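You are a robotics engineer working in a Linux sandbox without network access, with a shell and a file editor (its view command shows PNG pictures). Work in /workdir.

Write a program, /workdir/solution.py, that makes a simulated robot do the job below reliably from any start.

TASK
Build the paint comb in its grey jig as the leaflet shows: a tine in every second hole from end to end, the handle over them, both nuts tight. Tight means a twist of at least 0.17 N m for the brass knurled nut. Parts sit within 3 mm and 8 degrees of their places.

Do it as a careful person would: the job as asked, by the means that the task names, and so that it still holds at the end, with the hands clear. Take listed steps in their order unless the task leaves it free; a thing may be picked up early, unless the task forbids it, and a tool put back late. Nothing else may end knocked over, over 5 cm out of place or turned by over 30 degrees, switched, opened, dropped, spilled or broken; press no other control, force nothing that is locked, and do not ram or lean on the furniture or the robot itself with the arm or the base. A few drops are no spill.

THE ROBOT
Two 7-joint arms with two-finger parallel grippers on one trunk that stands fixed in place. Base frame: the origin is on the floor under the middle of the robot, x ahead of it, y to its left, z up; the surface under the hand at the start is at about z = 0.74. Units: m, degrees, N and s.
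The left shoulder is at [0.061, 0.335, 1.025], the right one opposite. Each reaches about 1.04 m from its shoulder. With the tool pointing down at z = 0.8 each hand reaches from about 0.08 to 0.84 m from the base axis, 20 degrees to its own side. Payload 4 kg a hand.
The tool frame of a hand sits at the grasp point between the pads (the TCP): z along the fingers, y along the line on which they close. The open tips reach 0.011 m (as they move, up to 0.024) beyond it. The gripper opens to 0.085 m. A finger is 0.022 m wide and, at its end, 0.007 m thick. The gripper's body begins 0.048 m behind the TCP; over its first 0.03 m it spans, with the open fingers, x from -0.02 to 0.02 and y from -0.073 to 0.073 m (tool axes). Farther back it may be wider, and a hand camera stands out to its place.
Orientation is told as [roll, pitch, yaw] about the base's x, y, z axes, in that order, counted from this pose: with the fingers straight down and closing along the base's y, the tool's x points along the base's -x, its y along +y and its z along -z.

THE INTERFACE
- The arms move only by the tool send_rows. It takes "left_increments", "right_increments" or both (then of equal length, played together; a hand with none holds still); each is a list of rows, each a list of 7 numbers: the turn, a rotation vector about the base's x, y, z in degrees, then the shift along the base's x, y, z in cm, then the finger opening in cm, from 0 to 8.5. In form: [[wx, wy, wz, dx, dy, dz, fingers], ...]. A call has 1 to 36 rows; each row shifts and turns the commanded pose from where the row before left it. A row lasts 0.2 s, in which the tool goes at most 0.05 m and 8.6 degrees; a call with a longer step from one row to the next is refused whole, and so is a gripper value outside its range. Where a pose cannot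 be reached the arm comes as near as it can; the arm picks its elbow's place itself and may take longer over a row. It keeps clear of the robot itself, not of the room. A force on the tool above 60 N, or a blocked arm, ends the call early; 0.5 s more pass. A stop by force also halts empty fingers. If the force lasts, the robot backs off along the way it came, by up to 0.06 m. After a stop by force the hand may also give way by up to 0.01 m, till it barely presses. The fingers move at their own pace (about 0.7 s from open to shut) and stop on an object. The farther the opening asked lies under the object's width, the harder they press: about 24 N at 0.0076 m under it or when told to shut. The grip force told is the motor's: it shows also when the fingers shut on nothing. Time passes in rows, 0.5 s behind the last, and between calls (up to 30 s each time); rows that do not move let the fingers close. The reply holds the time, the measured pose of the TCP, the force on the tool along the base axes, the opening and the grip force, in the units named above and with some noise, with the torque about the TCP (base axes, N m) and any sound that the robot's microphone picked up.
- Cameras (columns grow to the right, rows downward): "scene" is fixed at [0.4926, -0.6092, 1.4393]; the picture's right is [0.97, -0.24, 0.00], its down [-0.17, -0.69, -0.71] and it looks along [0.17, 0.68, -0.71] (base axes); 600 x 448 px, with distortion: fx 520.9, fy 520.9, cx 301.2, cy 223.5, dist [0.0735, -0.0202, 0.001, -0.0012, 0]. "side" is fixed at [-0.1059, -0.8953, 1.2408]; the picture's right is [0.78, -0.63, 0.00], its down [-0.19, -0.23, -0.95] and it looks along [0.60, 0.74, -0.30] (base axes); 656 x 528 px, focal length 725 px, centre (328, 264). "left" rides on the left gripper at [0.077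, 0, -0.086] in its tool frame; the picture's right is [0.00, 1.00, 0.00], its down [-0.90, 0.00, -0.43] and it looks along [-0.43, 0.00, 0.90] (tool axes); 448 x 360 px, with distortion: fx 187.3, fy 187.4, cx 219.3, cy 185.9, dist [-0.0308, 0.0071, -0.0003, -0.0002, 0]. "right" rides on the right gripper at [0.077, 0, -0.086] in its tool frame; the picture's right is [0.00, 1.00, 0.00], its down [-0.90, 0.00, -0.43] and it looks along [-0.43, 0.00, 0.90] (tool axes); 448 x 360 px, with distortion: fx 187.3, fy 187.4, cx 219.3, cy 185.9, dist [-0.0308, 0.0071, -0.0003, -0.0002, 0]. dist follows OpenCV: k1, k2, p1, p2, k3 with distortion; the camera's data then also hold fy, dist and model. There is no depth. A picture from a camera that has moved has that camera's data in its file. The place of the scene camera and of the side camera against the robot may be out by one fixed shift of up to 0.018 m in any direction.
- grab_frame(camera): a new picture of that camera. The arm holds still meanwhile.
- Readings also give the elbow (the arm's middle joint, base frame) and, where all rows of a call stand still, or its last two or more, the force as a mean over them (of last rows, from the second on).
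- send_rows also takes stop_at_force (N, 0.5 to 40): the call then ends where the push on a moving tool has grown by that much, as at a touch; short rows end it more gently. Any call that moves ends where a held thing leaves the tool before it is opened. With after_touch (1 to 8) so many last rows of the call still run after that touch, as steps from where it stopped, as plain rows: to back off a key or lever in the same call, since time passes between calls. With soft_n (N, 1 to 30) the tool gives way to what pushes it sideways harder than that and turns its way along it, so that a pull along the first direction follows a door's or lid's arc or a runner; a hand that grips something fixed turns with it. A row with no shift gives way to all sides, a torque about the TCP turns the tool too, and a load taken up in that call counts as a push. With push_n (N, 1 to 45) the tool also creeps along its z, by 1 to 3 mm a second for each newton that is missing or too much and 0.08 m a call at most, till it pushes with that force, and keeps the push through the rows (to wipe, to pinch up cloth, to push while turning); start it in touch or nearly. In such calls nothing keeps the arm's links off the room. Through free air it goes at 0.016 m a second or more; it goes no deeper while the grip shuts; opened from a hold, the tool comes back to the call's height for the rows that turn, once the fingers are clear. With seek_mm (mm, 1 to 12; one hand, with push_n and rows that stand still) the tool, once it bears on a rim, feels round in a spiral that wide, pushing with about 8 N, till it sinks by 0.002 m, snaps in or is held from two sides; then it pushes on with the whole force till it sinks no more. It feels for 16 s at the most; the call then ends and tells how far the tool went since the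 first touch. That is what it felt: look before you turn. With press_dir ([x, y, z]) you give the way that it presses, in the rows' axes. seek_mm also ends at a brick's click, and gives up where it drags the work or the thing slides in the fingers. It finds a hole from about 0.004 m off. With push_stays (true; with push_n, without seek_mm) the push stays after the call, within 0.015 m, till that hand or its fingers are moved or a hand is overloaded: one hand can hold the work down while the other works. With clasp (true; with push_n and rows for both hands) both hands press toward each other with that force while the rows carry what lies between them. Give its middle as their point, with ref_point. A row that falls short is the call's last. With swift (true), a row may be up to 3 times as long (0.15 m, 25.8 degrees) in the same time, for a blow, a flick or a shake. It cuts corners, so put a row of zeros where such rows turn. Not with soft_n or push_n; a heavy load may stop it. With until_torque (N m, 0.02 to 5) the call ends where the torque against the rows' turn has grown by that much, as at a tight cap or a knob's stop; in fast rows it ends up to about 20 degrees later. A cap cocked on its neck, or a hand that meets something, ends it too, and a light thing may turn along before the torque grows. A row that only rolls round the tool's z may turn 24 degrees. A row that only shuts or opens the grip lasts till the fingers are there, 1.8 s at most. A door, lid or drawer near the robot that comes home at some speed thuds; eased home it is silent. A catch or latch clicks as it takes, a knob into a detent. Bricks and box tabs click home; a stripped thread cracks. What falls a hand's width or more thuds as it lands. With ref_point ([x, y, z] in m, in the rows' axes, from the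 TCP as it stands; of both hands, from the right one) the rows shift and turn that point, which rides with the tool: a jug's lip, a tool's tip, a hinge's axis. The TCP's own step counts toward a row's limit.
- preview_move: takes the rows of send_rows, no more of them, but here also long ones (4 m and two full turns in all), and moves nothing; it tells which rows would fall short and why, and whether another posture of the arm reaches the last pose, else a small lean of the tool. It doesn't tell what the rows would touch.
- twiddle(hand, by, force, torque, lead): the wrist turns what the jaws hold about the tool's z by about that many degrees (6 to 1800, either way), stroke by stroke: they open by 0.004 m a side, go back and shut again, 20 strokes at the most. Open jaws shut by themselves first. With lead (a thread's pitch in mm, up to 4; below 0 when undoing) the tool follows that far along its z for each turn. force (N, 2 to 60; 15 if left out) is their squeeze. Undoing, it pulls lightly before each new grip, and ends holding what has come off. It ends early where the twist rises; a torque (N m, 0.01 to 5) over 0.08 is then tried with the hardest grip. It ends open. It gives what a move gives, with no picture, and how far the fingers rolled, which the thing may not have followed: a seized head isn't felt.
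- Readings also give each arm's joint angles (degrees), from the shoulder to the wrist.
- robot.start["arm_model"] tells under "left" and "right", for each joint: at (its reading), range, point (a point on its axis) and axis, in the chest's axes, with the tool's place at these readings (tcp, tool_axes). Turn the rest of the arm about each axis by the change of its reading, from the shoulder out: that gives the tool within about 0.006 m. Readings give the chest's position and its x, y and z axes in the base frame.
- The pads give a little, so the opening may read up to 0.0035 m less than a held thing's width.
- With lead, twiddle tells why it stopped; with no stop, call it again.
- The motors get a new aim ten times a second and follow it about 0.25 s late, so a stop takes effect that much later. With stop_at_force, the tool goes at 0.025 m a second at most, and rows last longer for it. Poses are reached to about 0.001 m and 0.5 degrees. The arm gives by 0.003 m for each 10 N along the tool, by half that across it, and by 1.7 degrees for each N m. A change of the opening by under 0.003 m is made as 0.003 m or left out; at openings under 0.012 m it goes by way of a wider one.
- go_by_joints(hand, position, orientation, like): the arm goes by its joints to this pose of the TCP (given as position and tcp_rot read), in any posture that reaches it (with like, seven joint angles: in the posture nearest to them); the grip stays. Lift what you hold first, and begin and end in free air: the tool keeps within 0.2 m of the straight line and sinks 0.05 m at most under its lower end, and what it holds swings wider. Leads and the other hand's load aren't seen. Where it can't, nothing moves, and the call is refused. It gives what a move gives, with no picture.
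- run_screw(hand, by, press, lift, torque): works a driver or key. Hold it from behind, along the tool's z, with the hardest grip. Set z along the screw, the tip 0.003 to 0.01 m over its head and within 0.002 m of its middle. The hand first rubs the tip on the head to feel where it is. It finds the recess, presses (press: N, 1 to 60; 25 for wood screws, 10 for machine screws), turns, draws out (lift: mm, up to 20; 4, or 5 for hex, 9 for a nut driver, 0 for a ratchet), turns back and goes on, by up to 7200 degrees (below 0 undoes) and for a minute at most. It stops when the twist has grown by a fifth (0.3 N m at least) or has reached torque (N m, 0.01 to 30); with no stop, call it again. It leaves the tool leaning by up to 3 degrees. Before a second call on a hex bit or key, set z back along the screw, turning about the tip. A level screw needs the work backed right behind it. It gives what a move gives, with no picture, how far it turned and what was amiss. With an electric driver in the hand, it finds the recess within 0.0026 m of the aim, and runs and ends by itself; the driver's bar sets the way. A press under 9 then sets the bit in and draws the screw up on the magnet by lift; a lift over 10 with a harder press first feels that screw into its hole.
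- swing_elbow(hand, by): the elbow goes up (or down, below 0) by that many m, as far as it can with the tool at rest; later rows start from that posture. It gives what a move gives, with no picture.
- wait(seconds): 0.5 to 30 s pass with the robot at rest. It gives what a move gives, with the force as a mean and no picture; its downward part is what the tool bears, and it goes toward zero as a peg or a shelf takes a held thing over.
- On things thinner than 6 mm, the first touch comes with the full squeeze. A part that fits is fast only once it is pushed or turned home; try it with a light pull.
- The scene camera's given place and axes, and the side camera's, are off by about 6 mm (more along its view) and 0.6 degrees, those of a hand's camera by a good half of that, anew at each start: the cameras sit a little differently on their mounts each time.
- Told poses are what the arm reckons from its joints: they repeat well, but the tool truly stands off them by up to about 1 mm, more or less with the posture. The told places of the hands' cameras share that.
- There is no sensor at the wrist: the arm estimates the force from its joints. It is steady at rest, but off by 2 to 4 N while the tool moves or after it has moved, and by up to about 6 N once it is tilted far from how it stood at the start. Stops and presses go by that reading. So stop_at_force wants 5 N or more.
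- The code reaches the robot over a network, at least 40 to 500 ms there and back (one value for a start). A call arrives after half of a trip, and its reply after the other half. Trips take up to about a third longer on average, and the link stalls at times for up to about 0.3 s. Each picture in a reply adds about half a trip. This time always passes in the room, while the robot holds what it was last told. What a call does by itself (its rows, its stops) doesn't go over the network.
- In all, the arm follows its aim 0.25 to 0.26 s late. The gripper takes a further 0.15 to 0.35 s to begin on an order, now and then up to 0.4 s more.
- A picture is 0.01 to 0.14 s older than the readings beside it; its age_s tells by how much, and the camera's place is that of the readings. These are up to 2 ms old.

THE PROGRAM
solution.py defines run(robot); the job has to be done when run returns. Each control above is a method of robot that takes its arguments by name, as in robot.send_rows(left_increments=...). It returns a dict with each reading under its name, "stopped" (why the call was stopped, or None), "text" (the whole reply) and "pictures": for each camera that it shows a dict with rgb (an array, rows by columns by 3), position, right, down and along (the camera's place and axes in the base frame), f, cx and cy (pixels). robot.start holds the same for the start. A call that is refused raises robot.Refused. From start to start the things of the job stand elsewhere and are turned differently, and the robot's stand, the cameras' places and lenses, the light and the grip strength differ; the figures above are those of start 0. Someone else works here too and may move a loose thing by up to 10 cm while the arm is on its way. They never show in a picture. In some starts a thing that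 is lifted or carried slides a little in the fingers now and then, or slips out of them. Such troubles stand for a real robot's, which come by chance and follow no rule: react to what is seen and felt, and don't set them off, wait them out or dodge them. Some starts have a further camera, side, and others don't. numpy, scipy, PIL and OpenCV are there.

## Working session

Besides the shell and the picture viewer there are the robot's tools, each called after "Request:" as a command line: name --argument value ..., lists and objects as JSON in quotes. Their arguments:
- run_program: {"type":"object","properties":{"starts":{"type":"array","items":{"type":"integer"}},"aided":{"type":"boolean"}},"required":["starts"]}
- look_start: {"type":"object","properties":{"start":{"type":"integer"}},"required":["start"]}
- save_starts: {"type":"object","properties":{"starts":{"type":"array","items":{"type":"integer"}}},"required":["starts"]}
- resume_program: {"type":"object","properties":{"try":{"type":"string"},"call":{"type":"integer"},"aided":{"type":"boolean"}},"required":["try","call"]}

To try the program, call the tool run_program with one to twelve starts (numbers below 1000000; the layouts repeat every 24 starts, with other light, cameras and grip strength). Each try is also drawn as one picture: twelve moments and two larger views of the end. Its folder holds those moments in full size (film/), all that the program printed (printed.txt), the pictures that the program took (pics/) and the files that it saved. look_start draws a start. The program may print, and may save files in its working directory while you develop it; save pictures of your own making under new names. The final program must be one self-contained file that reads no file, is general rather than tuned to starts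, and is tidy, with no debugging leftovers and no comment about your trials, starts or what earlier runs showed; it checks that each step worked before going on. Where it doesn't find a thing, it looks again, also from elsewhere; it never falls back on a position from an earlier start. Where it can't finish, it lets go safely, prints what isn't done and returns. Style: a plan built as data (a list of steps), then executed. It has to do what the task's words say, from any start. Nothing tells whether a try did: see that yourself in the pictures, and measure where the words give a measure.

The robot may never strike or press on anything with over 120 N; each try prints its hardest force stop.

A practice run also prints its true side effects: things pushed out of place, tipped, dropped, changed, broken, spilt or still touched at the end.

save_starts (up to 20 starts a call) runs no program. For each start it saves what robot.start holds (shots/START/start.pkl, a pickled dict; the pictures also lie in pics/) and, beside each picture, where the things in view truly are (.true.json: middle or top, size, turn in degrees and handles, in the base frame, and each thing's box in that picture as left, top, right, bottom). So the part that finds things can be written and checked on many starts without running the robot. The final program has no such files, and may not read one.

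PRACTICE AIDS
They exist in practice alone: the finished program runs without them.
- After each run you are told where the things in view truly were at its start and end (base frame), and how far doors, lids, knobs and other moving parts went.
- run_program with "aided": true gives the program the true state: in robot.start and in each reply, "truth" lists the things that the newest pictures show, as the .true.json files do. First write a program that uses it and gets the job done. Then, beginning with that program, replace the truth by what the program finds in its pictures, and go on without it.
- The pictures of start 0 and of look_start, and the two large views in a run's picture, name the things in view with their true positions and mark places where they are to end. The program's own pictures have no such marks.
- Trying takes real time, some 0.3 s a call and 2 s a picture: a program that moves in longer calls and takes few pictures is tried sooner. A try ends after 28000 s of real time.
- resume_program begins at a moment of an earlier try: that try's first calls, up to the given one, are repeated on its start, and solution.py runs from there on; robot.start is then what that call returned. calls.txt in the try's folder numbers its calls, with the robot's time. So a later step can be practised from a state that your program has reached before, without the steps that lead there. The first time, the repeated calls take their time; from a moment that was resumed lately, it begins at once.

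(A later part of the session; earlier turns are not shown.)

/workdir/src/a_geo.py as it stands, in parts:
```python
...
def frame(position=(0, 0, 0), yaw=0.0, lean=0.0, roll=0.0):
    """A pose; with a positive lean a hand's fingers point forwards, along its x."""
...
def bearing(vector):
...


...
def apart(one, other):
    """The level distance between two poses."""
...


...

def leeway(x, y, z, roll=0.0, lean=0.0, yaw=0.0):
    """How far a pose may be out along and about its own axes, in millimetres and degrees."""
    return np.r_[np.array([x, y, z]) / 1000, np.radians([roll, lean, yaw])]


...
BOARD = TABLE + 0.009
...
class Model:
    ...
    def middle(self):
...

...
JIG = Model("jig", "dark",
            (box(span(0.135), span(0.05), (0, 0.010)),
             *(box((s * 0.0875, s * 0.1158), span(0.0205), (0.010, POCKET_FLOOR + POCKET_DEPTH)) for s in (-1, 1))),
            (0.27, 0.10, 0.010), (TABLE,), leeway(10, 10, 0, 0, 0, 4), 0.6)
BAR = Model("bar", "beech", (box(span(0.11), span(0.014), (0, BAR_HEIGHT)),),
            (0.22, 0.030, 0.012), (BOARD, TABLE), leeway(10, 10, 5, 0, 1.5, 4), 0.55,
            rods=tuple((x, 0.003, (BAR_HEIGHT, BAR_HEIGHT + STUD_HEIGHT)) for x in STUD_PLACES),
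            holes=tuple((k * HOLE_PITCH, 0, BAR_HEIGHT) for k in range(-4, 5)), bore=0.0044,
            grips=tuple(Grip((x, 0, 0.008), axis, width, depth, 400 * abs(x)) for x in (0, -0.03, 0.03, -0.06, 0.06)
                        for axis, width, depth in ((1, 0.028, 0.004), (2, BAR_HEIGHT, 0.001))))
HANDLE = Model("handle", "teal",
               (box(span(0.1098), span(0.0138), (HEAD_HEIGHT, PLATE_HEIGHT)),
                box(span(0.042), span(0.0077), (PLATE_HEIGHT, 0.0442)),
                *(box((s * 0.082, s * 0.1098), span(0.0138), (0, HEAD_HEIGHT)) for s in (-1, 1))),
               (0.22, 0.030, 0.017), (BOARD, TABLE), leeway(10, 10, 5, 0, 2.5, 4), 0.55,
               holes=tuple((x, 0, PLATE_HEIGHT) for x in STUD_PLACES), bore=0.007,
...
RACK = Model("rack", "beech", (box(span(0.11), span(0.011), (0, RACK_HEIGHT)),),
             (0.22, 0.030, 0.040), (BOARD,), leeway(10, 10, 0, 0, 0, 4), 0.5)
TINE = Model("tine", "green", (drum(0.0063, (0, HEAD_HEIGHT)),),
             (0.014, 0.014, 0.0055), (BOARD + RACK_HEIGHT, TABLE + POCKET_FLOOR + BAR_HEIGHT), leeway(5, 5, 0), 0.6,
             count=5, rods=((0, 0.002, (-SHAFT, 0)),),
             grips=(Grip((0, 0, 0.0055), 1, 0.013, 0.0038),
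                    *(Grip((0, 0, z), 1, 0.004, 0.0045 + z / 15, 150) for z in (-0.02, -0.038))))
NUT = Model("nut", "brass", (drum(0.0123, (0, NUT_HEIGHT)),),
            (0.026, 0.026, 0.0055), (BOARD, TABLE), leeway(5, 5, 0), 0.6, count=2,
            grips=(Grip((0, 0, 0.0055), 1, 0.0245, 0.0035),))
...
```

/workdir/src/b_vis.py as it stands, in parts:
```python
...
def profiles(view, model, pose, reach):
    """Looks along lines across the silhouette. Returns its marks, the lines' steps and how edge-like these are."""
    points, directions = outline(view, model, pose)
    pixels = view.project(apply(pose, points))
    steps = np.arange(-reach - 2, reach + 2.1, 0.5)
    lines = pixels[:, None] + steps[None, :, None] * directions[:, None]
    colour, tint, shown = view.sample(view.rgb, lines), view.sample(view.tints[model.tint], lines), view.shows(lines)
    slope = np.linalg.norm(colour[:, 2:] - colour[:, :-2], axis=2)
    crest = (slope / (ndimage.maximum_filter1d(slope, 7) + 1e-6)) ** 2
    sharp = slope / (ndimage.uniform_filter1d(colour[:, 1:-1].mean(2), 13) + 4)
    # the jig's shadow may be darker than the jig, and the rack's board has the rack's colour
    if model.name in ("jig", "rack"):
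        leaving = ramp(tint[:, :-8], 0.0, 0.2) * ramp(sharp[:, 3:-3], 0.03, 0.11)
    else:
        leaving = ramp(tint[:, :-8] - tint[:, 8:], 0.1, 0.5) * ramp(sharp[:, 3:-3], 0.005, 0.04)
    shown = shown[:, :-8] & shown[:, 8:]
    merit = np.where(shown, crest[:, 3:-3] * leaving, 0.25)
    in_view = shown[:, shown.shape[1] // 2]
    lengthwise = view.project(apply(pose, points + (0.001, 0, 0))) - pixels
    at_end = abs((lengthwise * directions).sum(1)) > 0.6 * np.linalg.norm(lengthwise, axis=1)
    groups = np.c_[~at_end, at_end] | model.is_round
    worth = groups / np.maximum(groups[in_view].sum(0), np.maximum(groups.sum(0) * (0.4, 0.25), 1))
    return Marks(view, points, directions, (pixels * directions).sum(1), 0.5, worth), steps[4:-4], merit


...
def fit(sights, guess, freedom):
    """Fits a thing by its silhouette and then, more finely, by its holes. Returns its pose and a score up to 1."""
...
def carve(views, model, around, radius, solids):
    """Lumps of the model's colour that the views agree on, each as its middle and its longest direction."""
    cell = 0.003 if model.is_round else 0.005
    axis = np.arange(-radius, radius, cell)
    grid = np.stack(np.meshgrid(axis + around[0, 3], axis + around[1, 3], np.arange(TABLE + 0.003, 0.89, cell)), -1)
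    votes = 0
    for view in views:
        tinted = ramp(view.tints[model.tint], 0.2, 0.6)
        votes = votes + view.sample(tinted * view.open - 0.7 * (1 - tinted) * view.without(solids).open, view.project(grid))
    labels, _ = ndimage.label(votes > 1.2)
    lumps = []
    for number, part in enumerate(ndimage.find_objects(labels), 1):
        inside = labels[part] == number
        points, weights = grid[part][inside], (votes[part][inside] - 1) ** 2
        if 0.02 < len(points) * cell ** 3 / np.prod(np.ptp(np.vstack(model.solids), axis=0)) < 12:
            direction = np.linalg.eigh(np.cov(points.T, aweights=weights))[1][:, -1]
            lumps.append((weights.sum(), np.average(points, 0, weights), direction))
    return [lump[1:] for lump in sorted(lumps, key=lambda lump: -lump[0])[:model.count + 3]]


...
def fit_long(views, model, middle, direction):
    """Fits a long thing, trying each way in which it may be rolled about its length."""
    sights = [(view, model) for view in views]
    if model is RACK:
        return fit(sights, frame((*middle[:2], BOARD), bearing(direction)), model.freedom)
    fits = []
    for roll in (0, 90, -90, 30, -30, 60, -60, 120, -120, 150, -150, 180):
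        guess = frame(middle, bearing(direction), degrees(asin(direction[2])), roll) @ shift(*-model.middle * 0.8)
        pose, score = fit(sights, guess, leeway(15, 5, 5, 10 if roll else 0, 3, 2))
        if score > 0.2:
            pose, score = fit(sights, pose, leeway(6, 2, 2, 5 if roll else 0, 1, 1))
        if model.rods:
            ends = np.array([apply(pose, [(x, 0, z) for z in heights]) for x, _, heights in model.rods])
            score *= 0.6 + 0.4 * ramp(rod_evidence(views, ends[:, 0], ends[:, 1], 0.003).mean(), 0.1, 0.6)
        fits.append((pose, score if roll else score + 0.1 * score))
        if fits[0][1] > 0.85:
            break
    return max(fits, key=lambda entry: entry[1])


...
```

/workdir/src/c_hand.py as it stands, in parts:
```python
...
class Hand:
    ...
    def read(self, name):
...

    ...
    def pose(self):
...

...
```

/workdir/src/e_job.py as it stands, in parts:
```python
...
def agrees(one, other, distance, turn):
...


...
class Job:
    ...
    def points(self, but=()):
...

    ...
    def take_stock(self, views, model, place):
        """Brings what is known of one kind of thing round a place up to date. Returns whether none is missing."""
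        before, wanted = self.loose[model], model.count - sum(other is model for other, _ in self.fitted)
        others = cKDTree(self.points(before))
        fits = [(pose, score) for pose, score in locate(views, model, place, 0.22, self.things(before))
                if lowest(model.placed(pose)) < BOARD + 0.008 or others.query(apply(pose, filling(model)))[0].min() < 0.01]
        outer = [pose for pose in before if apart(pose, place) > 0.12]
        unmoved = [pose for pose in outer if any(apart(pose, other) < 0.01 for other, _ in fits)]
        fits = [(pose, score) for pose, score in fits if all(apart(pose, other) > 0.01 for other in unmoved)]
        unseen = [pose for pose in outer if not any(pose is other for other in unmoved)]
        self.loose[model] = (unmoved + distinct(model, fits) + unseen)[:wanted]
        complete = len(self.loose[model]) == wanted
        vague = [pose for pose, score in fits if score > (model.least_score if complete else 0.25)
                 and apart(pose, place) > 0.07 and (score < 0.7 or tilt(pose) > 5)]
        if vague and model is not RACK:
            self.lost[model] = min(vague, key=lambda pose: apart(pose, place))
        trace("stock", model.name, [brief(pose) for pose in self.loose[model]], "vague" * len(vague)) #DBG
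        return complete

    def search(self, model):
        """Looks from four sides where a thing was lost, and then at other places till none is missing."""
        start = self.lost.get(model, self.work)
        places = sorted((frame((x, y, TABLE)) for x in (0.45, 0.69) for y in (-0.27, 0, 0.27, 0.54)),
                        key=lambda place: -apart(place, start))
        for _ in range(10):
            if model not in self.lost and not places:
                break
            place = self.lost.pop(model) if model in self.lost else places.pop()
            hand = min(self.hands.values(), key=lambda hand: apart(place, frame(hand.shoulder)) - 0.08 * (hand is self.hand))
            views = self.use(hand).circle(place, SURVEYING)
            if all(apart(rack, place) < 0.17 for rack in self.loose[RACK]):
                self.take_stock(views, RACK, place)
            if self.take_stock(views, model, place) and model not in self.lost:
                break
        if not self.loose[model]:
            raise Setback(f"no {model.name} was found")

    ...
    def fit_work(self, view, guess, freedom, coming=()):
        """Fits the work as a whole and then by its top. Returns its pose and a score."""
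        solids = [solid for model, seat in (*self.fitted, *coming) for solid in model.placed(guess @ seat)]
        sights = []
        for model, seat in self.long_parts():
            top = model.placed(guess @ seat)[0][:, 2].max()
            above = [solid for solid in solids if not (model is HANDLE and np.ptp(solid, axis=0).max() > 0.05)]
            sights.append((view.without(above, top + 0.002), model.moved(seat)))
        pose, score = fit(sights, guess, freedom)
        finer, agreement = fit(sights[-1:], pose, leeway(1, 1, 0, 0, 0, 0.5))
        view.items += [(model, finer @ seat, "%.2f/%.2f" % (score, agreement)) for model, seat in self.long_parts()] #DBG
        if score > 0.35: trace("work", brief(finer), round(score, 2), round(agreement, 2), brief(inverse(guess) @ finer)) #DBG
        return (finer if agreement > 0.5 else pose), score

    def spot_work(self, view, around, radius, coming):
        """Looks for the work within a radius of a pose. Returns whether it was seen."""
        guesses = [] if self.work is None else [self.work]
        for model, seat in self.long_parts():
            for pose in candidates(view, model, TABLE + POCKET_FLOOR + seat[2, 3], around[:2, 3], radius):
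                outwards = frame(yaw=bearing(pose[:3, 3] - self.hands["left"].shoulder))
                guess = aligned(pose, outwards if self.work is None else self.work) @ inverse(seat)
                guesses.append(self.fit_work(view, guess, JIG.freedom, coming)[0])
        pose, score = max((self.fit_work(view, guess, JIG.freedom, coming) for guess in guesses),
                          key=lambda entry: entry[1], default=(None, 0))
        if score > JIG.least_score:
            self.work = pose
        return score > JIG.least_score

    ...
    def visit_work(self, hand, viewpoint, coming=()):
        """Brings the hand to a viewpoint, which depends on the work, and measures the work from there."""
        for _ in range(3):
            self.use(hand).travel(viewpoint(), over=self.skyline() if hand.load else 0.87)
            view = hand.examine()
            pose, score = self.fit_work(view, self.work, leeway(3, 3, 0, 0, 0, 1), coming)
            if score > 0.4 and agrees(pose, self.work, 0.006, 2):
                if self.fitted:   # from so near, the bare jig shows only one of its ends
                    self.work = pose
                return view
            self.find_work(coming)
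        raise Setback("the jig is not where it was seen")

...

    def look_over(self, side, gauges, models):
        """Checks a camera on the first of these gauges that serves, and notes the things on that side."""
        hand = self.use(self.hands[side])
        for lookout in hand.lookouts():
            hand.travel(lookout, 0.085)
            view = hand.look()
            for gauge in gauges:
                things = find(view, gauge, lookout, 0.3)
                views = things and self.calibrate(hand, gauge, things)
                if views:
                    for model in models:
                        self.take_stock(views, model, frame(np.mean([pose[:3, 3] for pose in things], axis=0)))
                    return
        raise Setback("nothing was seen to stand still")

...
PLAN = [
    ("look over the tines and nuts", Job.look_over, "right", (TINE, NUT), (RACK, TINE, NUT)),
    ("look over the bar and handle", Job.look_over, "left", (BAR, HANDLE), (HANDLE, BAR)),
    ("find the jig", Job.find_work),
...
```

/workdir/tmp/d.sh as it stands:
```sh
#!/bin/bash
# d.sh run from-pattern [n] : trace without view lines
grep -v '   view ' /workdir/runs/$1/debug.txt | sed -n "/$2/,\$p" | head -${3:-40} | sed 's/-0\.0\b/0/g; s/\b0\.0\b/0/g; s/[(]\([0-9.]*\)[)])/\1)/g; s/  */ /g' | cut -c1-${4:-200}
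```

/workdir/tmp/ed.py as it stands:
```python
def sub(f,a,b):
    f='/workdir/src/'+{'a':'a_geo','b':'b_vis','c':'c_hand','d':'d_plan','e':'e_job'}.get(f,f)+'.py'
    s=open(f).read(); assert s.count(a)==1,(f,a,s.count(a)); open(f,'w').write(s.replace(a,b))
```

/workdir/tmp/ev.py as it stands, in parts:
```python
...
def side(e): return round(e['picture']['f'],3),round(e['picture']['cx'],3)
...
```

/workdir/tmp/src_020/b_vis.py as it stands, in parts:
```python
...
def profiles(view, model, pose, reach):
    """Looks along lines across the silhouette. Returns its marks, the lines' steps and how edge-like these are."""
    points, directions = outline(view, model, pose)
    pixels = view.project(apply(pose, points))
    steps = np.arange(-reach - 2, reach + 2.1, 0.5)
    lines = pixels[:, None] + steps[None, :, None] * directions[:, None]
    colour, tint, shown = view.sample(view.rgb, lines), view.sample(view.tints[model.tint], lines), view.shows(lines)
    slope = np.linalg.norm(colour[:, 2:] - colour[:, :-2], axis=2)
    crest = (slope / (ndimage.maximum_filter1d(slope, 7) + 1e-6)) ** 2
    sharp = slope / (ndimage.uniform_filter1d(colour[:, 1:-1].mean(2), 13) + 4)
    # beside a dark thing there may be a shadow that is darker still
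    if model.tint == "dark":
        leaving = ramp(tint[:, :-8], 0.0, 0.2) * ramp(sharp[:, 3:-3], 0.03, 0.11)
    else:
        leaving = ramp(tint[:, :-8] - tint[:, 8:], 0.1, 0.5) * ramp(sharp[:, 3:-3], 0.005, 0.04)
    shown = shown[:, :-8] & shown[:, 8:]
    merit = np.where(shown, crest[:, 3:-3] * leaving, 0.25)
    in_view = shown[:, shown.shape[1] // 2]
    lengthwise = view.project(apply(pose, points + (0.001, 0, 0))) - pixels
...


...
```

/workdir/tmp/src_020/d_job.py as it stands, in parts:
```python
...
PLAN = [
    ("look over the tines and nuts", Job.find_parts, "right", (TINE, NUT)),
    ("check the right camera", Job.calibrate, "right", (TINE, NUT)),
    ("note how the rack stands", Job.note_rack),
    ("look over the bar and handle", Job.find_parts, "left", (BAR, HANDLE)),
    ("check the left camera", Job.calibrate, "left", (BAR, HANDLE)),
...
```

View /workdir/tmp/a.png

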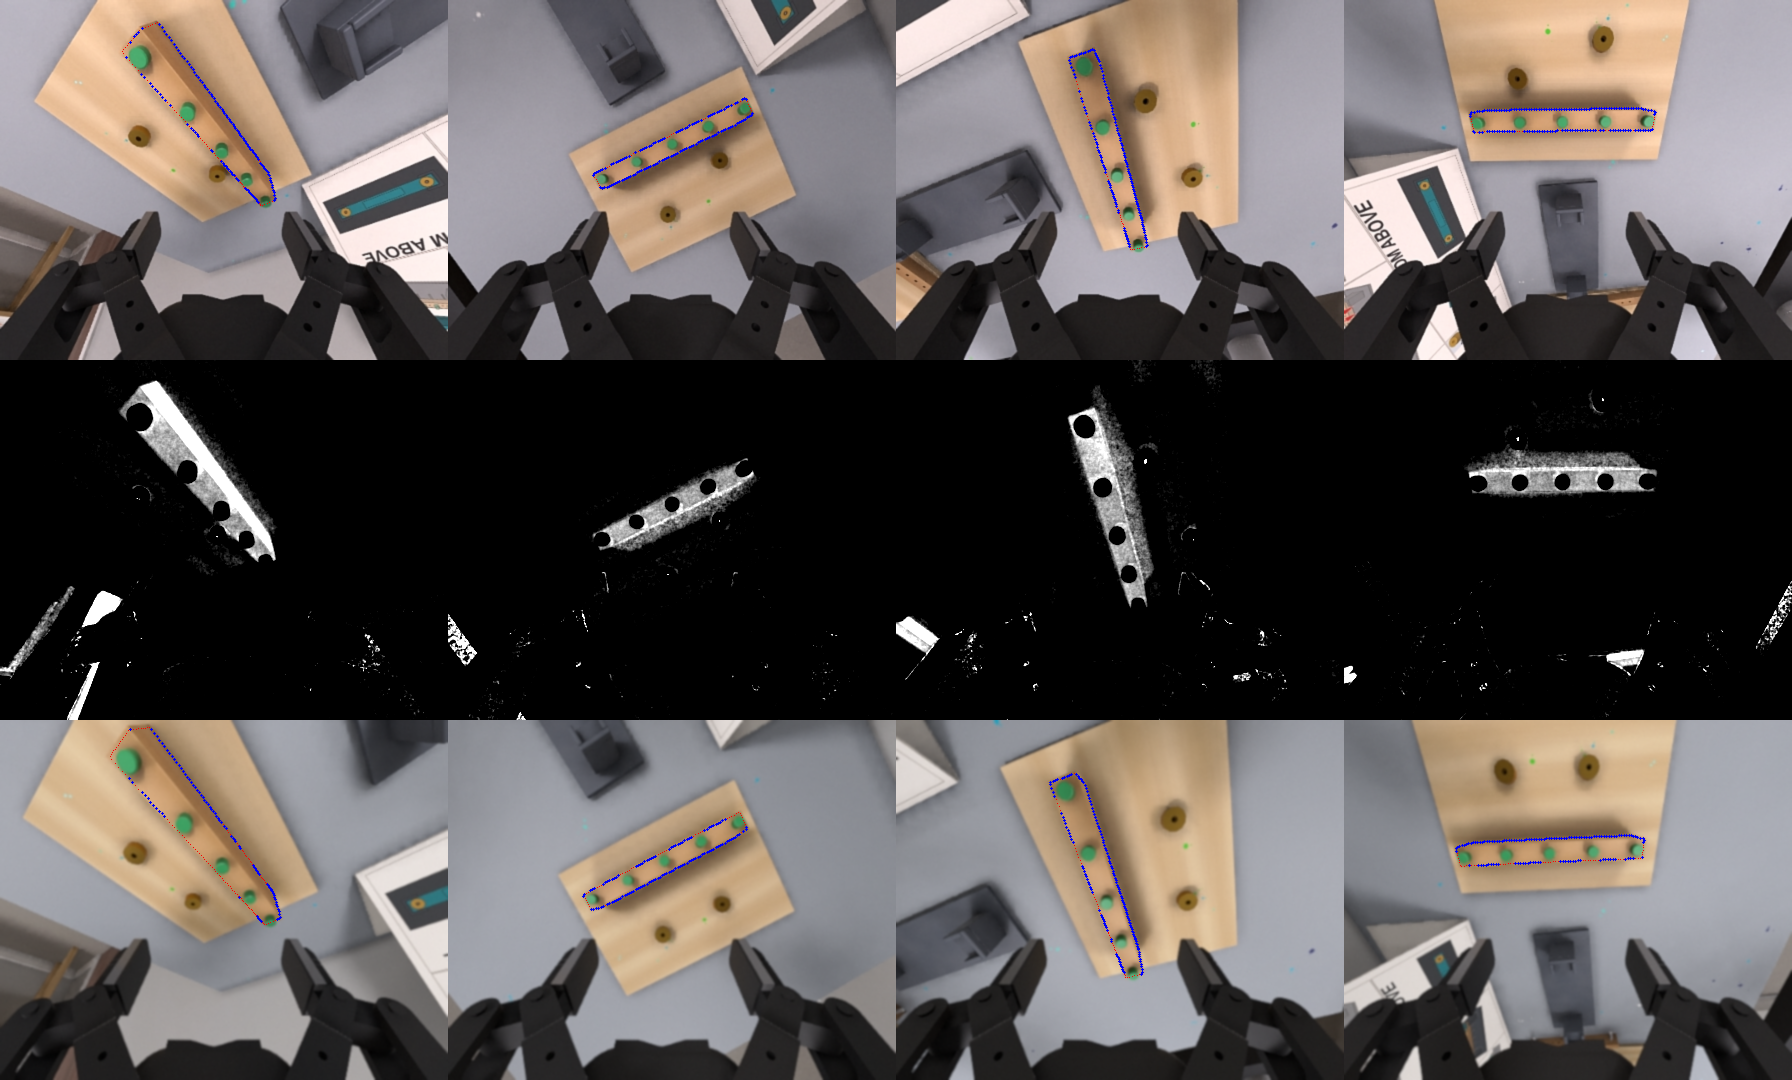

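```bash
cd /workdir && python - <<'EOF'
exec(open('/workdir/tmp/ed.py').read())
sub('b','''    # the jig's shadow may be darker than the jig, and the rack's board has the rack's colour
    if model.name in ("jig", "rack"):''','''    # beside a dark thing there may be a shadow that is darker still
    if model.tint == "dark":''')
sub('b','''    if model is RACK:
        return fit(sights, frame((*middle[:2], BOARD), bearing(direction)), model.freedom)
''','')
sub('e','''        if vague and model is not RACK:
            self.lost[model] = min(vague, key=lambda pose: apart(pose, place))
''','''        if vague:
            self.lost[model] = min(vague, key=lambda pose: apart(pose, place))
        racked = [pose[:3, 3] for pose in self.loose[TINE] if abs(pose[2, 3] - TINE.levels[0]) < 0.004]
        if len(racked) == TINE.count:
            self.loose[RACK] = [frame((*np.mean(racked, 0)[:2], BOARD), bearing(longest_direction(racked)))]
''')
sub('e','''            if all(apart(rack, place) < 0.17 for rack in self.loose[RACK]):
                self.take_stock(views, RACK, place)
''','')
sub('e','(TINE, NUT), (RACK, TINE, NUT)),','(TINE, NUT)),')
sub('e','(BAR, HANDLE), (HANDLE, BAR)),','(BAR, HANDLE)),')
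sub('e','''    def look_over(self, side, gauges, models):
        """Checks a camera on the first of these gauges that serves, and notes the things on that side."""''','''    def look_over(self, side, models):
        """Checks a camera on the first of these kinds of thing that serves, and notes where they all are."""''')
sub('e','for gauge in gauges:','for gauge in models:')
sub('b','''            direction = np.linalg.eigh(np.cov(points.T, aweights=weights))[1][:, -1]
            lumps.append((weights.sum(), np.average(points, 0, weights), direction))''','''            lumps.append((weights.sum(), np.average(points, 0, weights), longest_direction(points, weights)))''')
sub('a','''def leeway(''','''def longest_direction(points, weights=None):
    return np.linalg.eigh(np.cov(np.transpose(points), aweights=weights))[1][:, -1]


def leeway(''')
# near views only count when the top part was seen well
sub('e','''        """Fits the work as a whole and then by its top. Returns its pose and a score."""''','''        """Fits the work as a whole and then by its top. Returns its pose, a score and whether the top was seen well."""''')
sub('e','''        return (finer if agreement > 0.5 else pose), score
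''','''        return (finer, score, True) if agreement > 0.5 else (pose, score, False)
''')
sub('e','''        pose, score = max((self.fit_work(view, guess, JIG.freedom, coming) for guess in guesses),
                          key=lambda entry: entry[1], default=(None, 0))''','''        pose, score, _ = max((self.fit_work(view, guess, JIG.freedom, coming) for guess in guesses),
                             key=lambda entry: entry[1], default=(None, 0, False))''')
sub('e','''            pose, score = self.fit_work(view, self.work, leeway(3, 3, 0, 0, 0, 1), coming)
            if score > 0.4 and agrees(pose, self.work, 0.006, 2):
                if self.fitted:   # from so near, the bare jig shows only one of its ends''','''            pose, score, exact = self.fit_work(view, self.work, leeway(3, 3, 0, 0, 0, 1), coming)
            if score > 0.4 and agrees(pose, self.work, 0.006 if exact else 0.009, 2.5):
                if exact and self.fitted:   # from so near, the bare jig shows only one of its ends''')
EOF
grep -h " work " runs/021_start*/debug.txt | cut -c1-150 | sed 's/-0\.0\b/0/g; s/ 792.0//; s/ 0.0 0.0)/)/g'; tmp/d.sh 021_start0 'STEP 12' 45 200
```

```text
  49.0 #24 work (627.8 49.1|-90.0) 1.0 1.0 (20.3 5.1 0.0|2.0)
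  49.0 #24 work (628.1 -8.8|-89.6) 0.37 0.37 (-11.5 5.2 0.0|-1.6)
  49.0 #24 work (627.8 49.1|-90.0) 1.0 1.0 (0 0.0 0.0|0.0)
  49.0 #24 work (628.1 -0.5|-89.7) 0.46 0.44 (-8.1 0 0.0|0)
  54.5 #26 work (626.6 14.1|-89.9) 0.57 0.57 (2.0 -1.1 0.0|2.1)
  54.5 #26 work (626.5 98.2|-90.0) 0.42 0.42 (8.1 -4.0 0.0|2.0)
  54.5 #26 work (626.6 49.5|-89.9) 0.98 0.98 (-0.4 -1.2 0.0|0.1)
  54.5 #26 work (626.6 14.0|-89.9) 0.59 0.56 (0.1 0.0 0.0|0.0)
  54.5 #26 work (626.5 98.2|-90.0) 0.42 0.42 (0 0 0.0|0.0)
  68.1 #35 work (627.1 49.9|-90.1) 0.94 0.94 (-0.4 0.5 0.0|-0.2)
  83.2 #46 work (626.8 49.7|-89.7) 0.98 0.98 (-0.1 0.3 0.0|0.2)
 115.4 #62 work (628.3 49.0|-89.8) 0.8 0.74 (0.6 1.7 0.0|0.2)
 126.9 #71 work (628.5 48.8|-89.7) 0.94 1.0 (0.2 0.2 0.0|0.1)
 140.6 #80 work (628.1 49.7|-89.7) 0.93 0.94 (-0.9 -0.5 0.0|0.0)
 150.7 #88 work (628.1 49.5|-89.6) 0.92 0.99 (0.2 0.0 0.0|0.0)
 163.9 #97 work (628.3 49.6|-89.6) 0.81 0.99 (-0.1 0.2 0.0|0)
 173.9 #105 work (627.4 49.0|-89.8) 0.96 0.97 (0.6 -0.9 0.0|-0.1)
 187.0 #114 work (627.2 48.9|-89.8) 0.91 0.99 (0.2 -0.2 0.0|0)
 198.7 #123 work (627.1 48.8|-89.8) 0.95 1.0 (0.1 -0.1 0.0|-0.1)
 211.8 #132 work (627.2 48.7|-89.9) 0.67 0.58 (0.1 0.1 0.0|-0.1)
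 221.8 #140 work (627.3 48.7|-89.9) 0.7 0.64 (-0.1 0.1 0.0|0)
 255.5 #158 work (627.0 48.9|-90.5) 0.97 1.0 (-0.2 -0.3 0.0|-0.5)
 275.1 #172 work (627.0 49.6|-89.9) 0.99 0.0 (-0.7 0 0.0|0.5)
 307.8 #190 work (631.6 48.8|-88.9) 0.79 0.22 (0.8 4.7 0.0|1.0)
 310.6 #192 work (628.8 50.3|-90.1) 0.86 1.0 (-0.8 1.8 0.0|1.9)
 310.6 #192 work (628.8 50.3|-90.0) 0.89 1.0 (-0.7 1.8 0.0|-0.1)
 310.6 #192 work (628.8 50.4|-90.1) 0.88 1.0 (0 0.0 0.0|0.0)
 314.1 #194 work (632.2 47.9|-89.0) 0.8 0.17 (2.4 3.4 0.0|1.1)
 331.1 #203 work (634.5 50.0|-89.4) 0.67 0.0 (-0.2 1.1 0.0|0.1)
 375.1 #227 work (628.0 49.0|-88.8) 0.48 0.36 (0.9 -6.5 0.0|0.6)
 385.1 #235 work (627.7 49.5|-89.9) 0.63 0.82 (0.5 -3.0 0.0|0.6)
 401.3 #241 work (627.9 49.0|-90.0) 0.84 0.69 (0.5 0.3 0.0|0)
 523.6 #284 work (627.1 49.1|-90.4) 0.6 0.81 (-0.1 -0.8 0.0|-0.4)
 582.4 #317 work (627.4 49.2|-90.2) 0.81 0.83 (-0.1 0.2 0.0|0.2)
 594.1 #325 work (626.7 48.4|-89.9) 0.82 0.83 (0.8 -0.7 0.0|0.3)
 610.2 #331 work (626.8 48.7|-90.0) 0.9 0.88 (-0.3 0.1 0.0|0)
 738.5 #373 work (627.2 50.0|-90.2) 0.62 0.72 (-1.3 0.4 0.0|-0.3)
  58.0 #24 work (727.4 140.8|-90.3) 0.77 0.77 (3.4 3.3 0.0|1.7)
  58.0 #24 work (727.4 140.8|-90.3) 0.77 0.77 (0.0 0.0 0.0|0)
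  64.0 #26 work (727.6 98.5|-90.1) 0.99 0.99 (-5.6 -3.0 0.0|1.9)
  64.0 #26 work (727.8 175.2|-90.3) 0.38 0.38 (13.8 -5.1 0.0|1.7)
  64.0 #26 work (727.7 141.9|-90.2) 0.63 0.63 (-1.1 0.3 0.0|0.1)
  64.0 #26 work (727.6 98.5|-90.1) 0.99 0.99 (0 0.0 0.0|0.0)
  64.0 #26 work (727.7 149.3|-90.2) 0.54 0.54 (25.9 0 0.0|0.0)
  66.5 #28 work (727.7 98.8|-90.1) 1.0 0.99 (-0.2 -2.9 0.0|1.9)
  66.5 #28 work (727.7 28.0|-90.0) 0.39 0.39 (-19.7 -5.2 0.0|-2.0)
  66.5 #28 work (727.7 98.8|-90.1) 1.0 1.0 (-0.3 0.1 0.0|0.0)
  66.5 #28 work (727.7 98.8|-90.1) 1.0 1.0 (0.0 0.0 0.0|0)
  66.5 #28 work (727.7 42.4|-90.0) 0.48 0.48 (-14.5 0.0 0.0|0.0)
 203.4 #92 work (728.3 99.3|-90.1) 0.94 0.94 (-0.4 0.6 0.0|-0.1)
 221.7 #103 work (727.6 98.8|-90.0) 0.99 0.99 (0 -0.1 0.0|0.1)
 250.0 #117 work (727.9 98.7|-90.2) 0.93 1.0 (0.1 0.2 0.0|-0.1)
 262.1 #125 work (728.2 98.9|-90.2) 0.93 1.0 (-0.2 0.3 0.0|0.0)
 339.7 #169 work (727.5 99.1|-89.9) 0.57 0.65 (-0.1 -0.7 0.0|0.2)
 353.6 #178 work (727.9 98.8|-90.2) 0.68 0.89 (0.3 0.4 0.0|-0.3)
 378.4 #190 work (727.2 99.0|-89.9) 0.85 1.0 (-0.3 -0.7 0.0|0.3)
 393.5 #200 work (727.2 99.0|-89.9) 0.88 1.0 (0.0 0 0.0|0)
 412.1 #211 work (726.9 99.2|-90.2) 0.97 1.0 (-0.2 -0.2 0.0|-0.2)
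 424.2 #219 work (727.5 99.0|-89.8) 0.96 1.0 (0.2 0.5 0.0|0.3)
 441.1 #229 work (727.6 98.9|-89.7) 0.84 0.99 (0.1 0.1 0.0|0.2)
 453.4 #237 work (727.8 98.8|-89.7) 0.84 1.0 (0.1 0.3 0.0|0)
 479.5 #251 work (729.2 98.4|-90.1) 0.93 0.86 (0.4 1.4 0.0|-0.4)
 500.9 #264 work (728.0 98.8|-90.0) 0.93 0.0 (-0.4 -1.2 0.0|0.0)
 570.5 #295 work (727.3 100.3|-91.1) 0.74 0.0 (-1.4 -0.7 0.0|-1.1)
 589.7 #305 work (727.7 100.0|-90.5) 0.5 0.0 (0.3 0.4 0.0|0.6)
 608.1 #312 work (727.0 98.8|-90.5) 0.81 0.59 (1.2 -0.7 0.0|0)
 775.5 #360 work (726.6 98.2|-90.6) 0.71 0.63 (0.5 -0.4 0.0|0)
 808.9 #376 work (726.1 99.8|-90.1) 0.64 0.77 (-1.5 -0.5 0.0|0.4)
 820.8 #384 work (726.0 98.9|-90.1) 0.67 0.7 (0.9 -0.1 0.0|0)
 839.3 #391 work (726.7 98.6|-90.5) 0.67 0.67 (0.2 0.7 0.0|-0.4)
1078.9 #480 work (728.5 99.3|-90.1) 0.92 0.0 (-0.7 1.8 0.0|0.4)
 531.6 #288 STEP 12 set the second nut on its stud
 531.6 #288 plan nut (569.9 -277.3 749.0|0 0 0) 6.4 (right, (569.9 -277.3 775.4|-165.0 0 0), (0, 0, 0.0055))
 534.8 #289 l 12 (410.1 480.8 1019.8|-37.5 0.2 -0.2) e[0.1 0.8 -0.2 0 0.2 -0.2] F [-0.61, -0.6, -1.18] Tz -0.06 w 0.0853 0 j7 -79.3 
 540.0 #290 r 23 (568.5 -275.9 870.5|-165.1 0.6 0.3) e[-1.5 1.1 0.5 -0.1 0.6 0.3] F [0.06, -1.28, -0.69] Tz 0.09 w 0.0384 0 j7 -2.0 
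 540.0 #291 sighted nut (569.6 -276.9 749.0|-165.0 0 0) 1.0 off (0.2 -0.4 0|0 0 0)
 541.6 #292 r 4 (567.7 -276.1 810.1|-165.1 0.5 0.4) e[-2.3 0.9 0.1 -0.1 0.5 0.4] F [1.53, -1.49, -1.59] Tz 0.18 w 0.0384 0 j7 -3.3 
 542.8 #293 r 3 (570.6 -277.0 810.4|-165.1 0.6 0.3) e[0.6 0 0.4 -0.1 0.6 0.3] F [1.17, -1.22, -0.92] Tz 0.09 w 0.0384 0 j7 -3.1 
 545.2 #294 r 9 (570.3 -277.0 775.0|-165.1 0.6 0.4) e[0.3 0 0 -0.1 0.6 0.4] F [1.6, -0.3, -0.8] Tz -0.01 w 0.0384 0 j7 -3.8 6 
 545.2 #295 sighted nut (569.8 -276.9 749.0|-165.0 0 0) 0.97 off (-0.2 0 0|0 0 0)
 547.0 #296 r 1 (570.5 -277.4 774.8|-165.1 0.6 0.3) e[0.5 -0.4 -0.2 -0.1 0.6 0.3] F [1.63, -0.28, -0.66] Tz -0.04 w 0.0244 22.3 j7 -3.8 
 548.2 #297 r 3 (570.1 -276.8 811.1|-165.1 0.5 0.3) e[0.1 0.2 1.1 -0.1 0.5 0.3] F [0.9, -0.3, 0.2] Tz 0.05 w 0.0244 0 j7 -2.9 
 548.7 #298 r 12 (570.6 -276.8 818.0|-165.1 0.5 0.4) e[-56.4 -231.8 -61.0 -14.6 0 0.4] F [1.1, -0.4, -0.2] Tz 0.05 w 0.0144 0 j7 -2.7 [stopped in row 1 (right hand): the held thing left the tool; the 
 548.7 #298 SETBACK set the second nut on its stud the nut slipped out of the fingers
 553.5 #299 r 21 (510.8 -230.4 890.3|-38.5 0 -0.1) e[-1.2 -0.4 0.3 0 0 -0.1] F [0.55, -0.11, 0.14] Tz 0.05 w 0.0853 0.1 j7 98.5 
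 556.9 #301 r 13 (615.6 -218.2 890.1|-128.6 -0.1 0) e[-1.4 -0.2 0.1 -0.1 -0.1 0] F [0.55, -0.26, 0.25] Tz -0.06 w 0.0853 0 j7 27.2 
 560.3 #303 r 13 (628.1 -323.5 890.1|141.4 0 -0.3) e[-0.9 0.5 0.1 -0.1 0 -0.3] F [-0.05, -1.07, -0.34] Tz 0.1 w 0.0853 0.1 j7 -40.6 
 563.6 #305 r 13 (522.0 -335.8 889.9|51.8 0.1 -0.2) e[-1.0 0.2 -0.1 0.3 0.1 -0.2] F [1.34, -0.6, -0.35] Tz 0.06 w 0.0853 0 j7 -115.3 
 563.6 #306 locate rack [((624.3 -191.0 749.0|175.1 0 0), 0.48), ((542.8 -184.0 749.0|174.9 0 0), 0.23)]
 563.6 #306 stock rack [] vague
 563.6 #306 locate nut [((570.4 -280.8 749.0|0 0 0), 0.94), ((634.9 -296.1 743.9|0 0 0), 0)]
 563.6 #306 stock nut [(570.4 -280.8 749.0|0 0 0)] 
 563.6 #306 plan nut (570.4 -280.8 749.0|0 0 0) 2.4 (right, (570.4 -280.8 775.4|-165.0 0 0), (0, 0, 0.0055))
 570.3 #307 r 23 (569.1 -280.6 870.0|-165.2 0.1 0) e[-0.9 0.4 0 -0.2 0.1 0] F [1.98, 0.21, 0.17] Tz 0.06 w 0.0384 0 j7 0.6 
 570.3 #308 sighted nut (570.3 -281.0 749.0|-165.0 0 0) 1.0 off (0.1 0.2 0|0 0 0)
 571.9 #309 r 4 (568.3 -280.6 809.8|-165.2 0.1 0) e[-1.7 0.4 -0.2 -0.2 0.1 0] F [0.11, -0.31, -0.29] Tz 0.1 w 0.0384 0 j7 -0.5 
 573.0 #310 r 3 (570.6 -280.0 810.0|-165.2 0.1 0) e[0.6 1.0 0 -0.2 0.1 0] F [-0.17, -0.79, 0.14] Tz 0.13 w 0.0384 0 j7 -0.5 
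 574.2 #311 r 3 (571.2 -281.2 809.8|-165.2 0.1 0) e[1.2 -0.2 -0.2 -0.2 0.1 0] F [-0.4, -0.7, 0.05] Tz 0.26 w 0.0384 0.1 j7 -0.3 
 576.6 #312 r 9 (570.1 -280.8 774.3|-165.2 0.1 0) e[0.1 0.2 -0.7 -0.2 0.1 0] F [0.6, -1.6, -0.7] Tz 0.15 w 0.0384 0 j7 -2.2 6 
 576.6 #313 sighted nut (570.6 -281.0 749.0|-165.0 0 0) 0.94 off (-0.3 0.1 0|0 0 0)
 578.0 #314 r 1 (570.1 -280.7 774.7|-165.2 0.1 0) e[0.1 0.3 -0.3 -0.2 0.1 0] F [0.44, -1.58, -0.64] Tz 0.18 w 0.0244 21.9 j7 -2.2 
 579.2 #315 r 3 (570.2 -280.7 810.3|-165.2 0.1 0) e[0.2 0.3 0.3 -0.2 0.1 0] F [0.1, -0.9, 0.7] Tz 0.22 w 0.0244 21.4 j7 -1.3 
 582.4 #316 r 13 (626.2 -45.3 879.6|-150.4 0.1 -0.1) e[0.2 -0.3 0.6 0.1 0.1 -0.1] F [0.61, 0.38, -0.76] Tz 0.02 w 0.0244 22.0 j7 -4.3 
 582.4 #317 held nut (0 0.1 0|0 0 0) 0.85 abs (-0.4 0.1 -25.7|0 -0.1 0)
 582.4 #317 work (627.4 49.2 792.0|-90.2 0 0) 0.81 0.83 (-0.1 0.2 0|0.2 0 0)
 583.9 #318 r 3 (627.5 -45.7 872.3|-149.9 0 -0.1) e[0.5 -0.7 0.3 0.1 0 -0.1] F [1.08, 0.2, 0.26] Tz 0.05 w 0.0244 21.2 j7 -3.8 
 583.9 #318 aim nut 0 off (-0.3 0.9 13.6|0.3 -0.1 -0.1)
 586.8 #319 r 10 (627.4 -44.9 858.8|-149.9 0 -0.1) e[0.4 0.1 5.8 0.1 0 -0.1] F [0.7, -0.6, 0.6] Tz 0.09 w 0.0244 21.9 j7 -4.0 8 ["stopped in row 10 (right hand): the force on the tool changed by as mu
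 588.2 #320 r 3 (627.4 -44.9 858.8|-149.9 0 -0.1) e[0.4 0.1 5.8 0.1 0 -0.1] F [0.5, -0.8, 0.8] Tz 0.04 w 0.0244 21.8 j7 -4.0 8 ["stopped in row 3 (right hand): the force on the tool changed by as much
 588.2 #320 sunk nut 0.1
 589.8 #321 r 1 (627.1 -44.9 859.1|-149.9 0 -0.1) e[0.1 0.1 -0.9 0.1 0 -0.1] F [1.5, 1.1, -2.2] Tz 0 w 0.0244 21.6 j7 -4.0 
 591.1 #322 r 1 (627.3 -45.3 860.6|-149.9 0 -0.1) e[0.3 -0.3 0.6 0.1 0 -0.1] F [0.93, -0.19, -0.42] Tz 0.01 w 0.0324 0.2 j7 -3.9 
 592.9 #323 r 2 (627.2 -45.7 889.2|-149.9 0 -0.1) e[0.2 -0.7 -0.8 0.1 0 -0.1] F [-0.2, -0.4, -0.3] Tz -0.04 w 0.0324 0 j7 -3.4 
 594.1 #324 r 3 (627.0 -46.0 899.2|-149.9 0 -0.1) e[0 -1.0 -0.8 0.1 0 -0.1] F [-0.03, -0.79, -0.36] Tz -0.03 w 0.0324 0 j7 -3.3 
 594.1 #325 work (626.7 48.4 792.0|-89.9 0 0) 0.82 0.83 (0.8 -0.7 0|0.3 0 0)
 596.6 #326 r 8 (650.3 25.4 888.8|-108.2 0 -0.2) e[0.3 -0.6 -1.2 -0.2 0 -0.2] F [-0.05, -0.37, 0.02] Tz -0.12 w 0.0853 0.1 j7 35.2 
```

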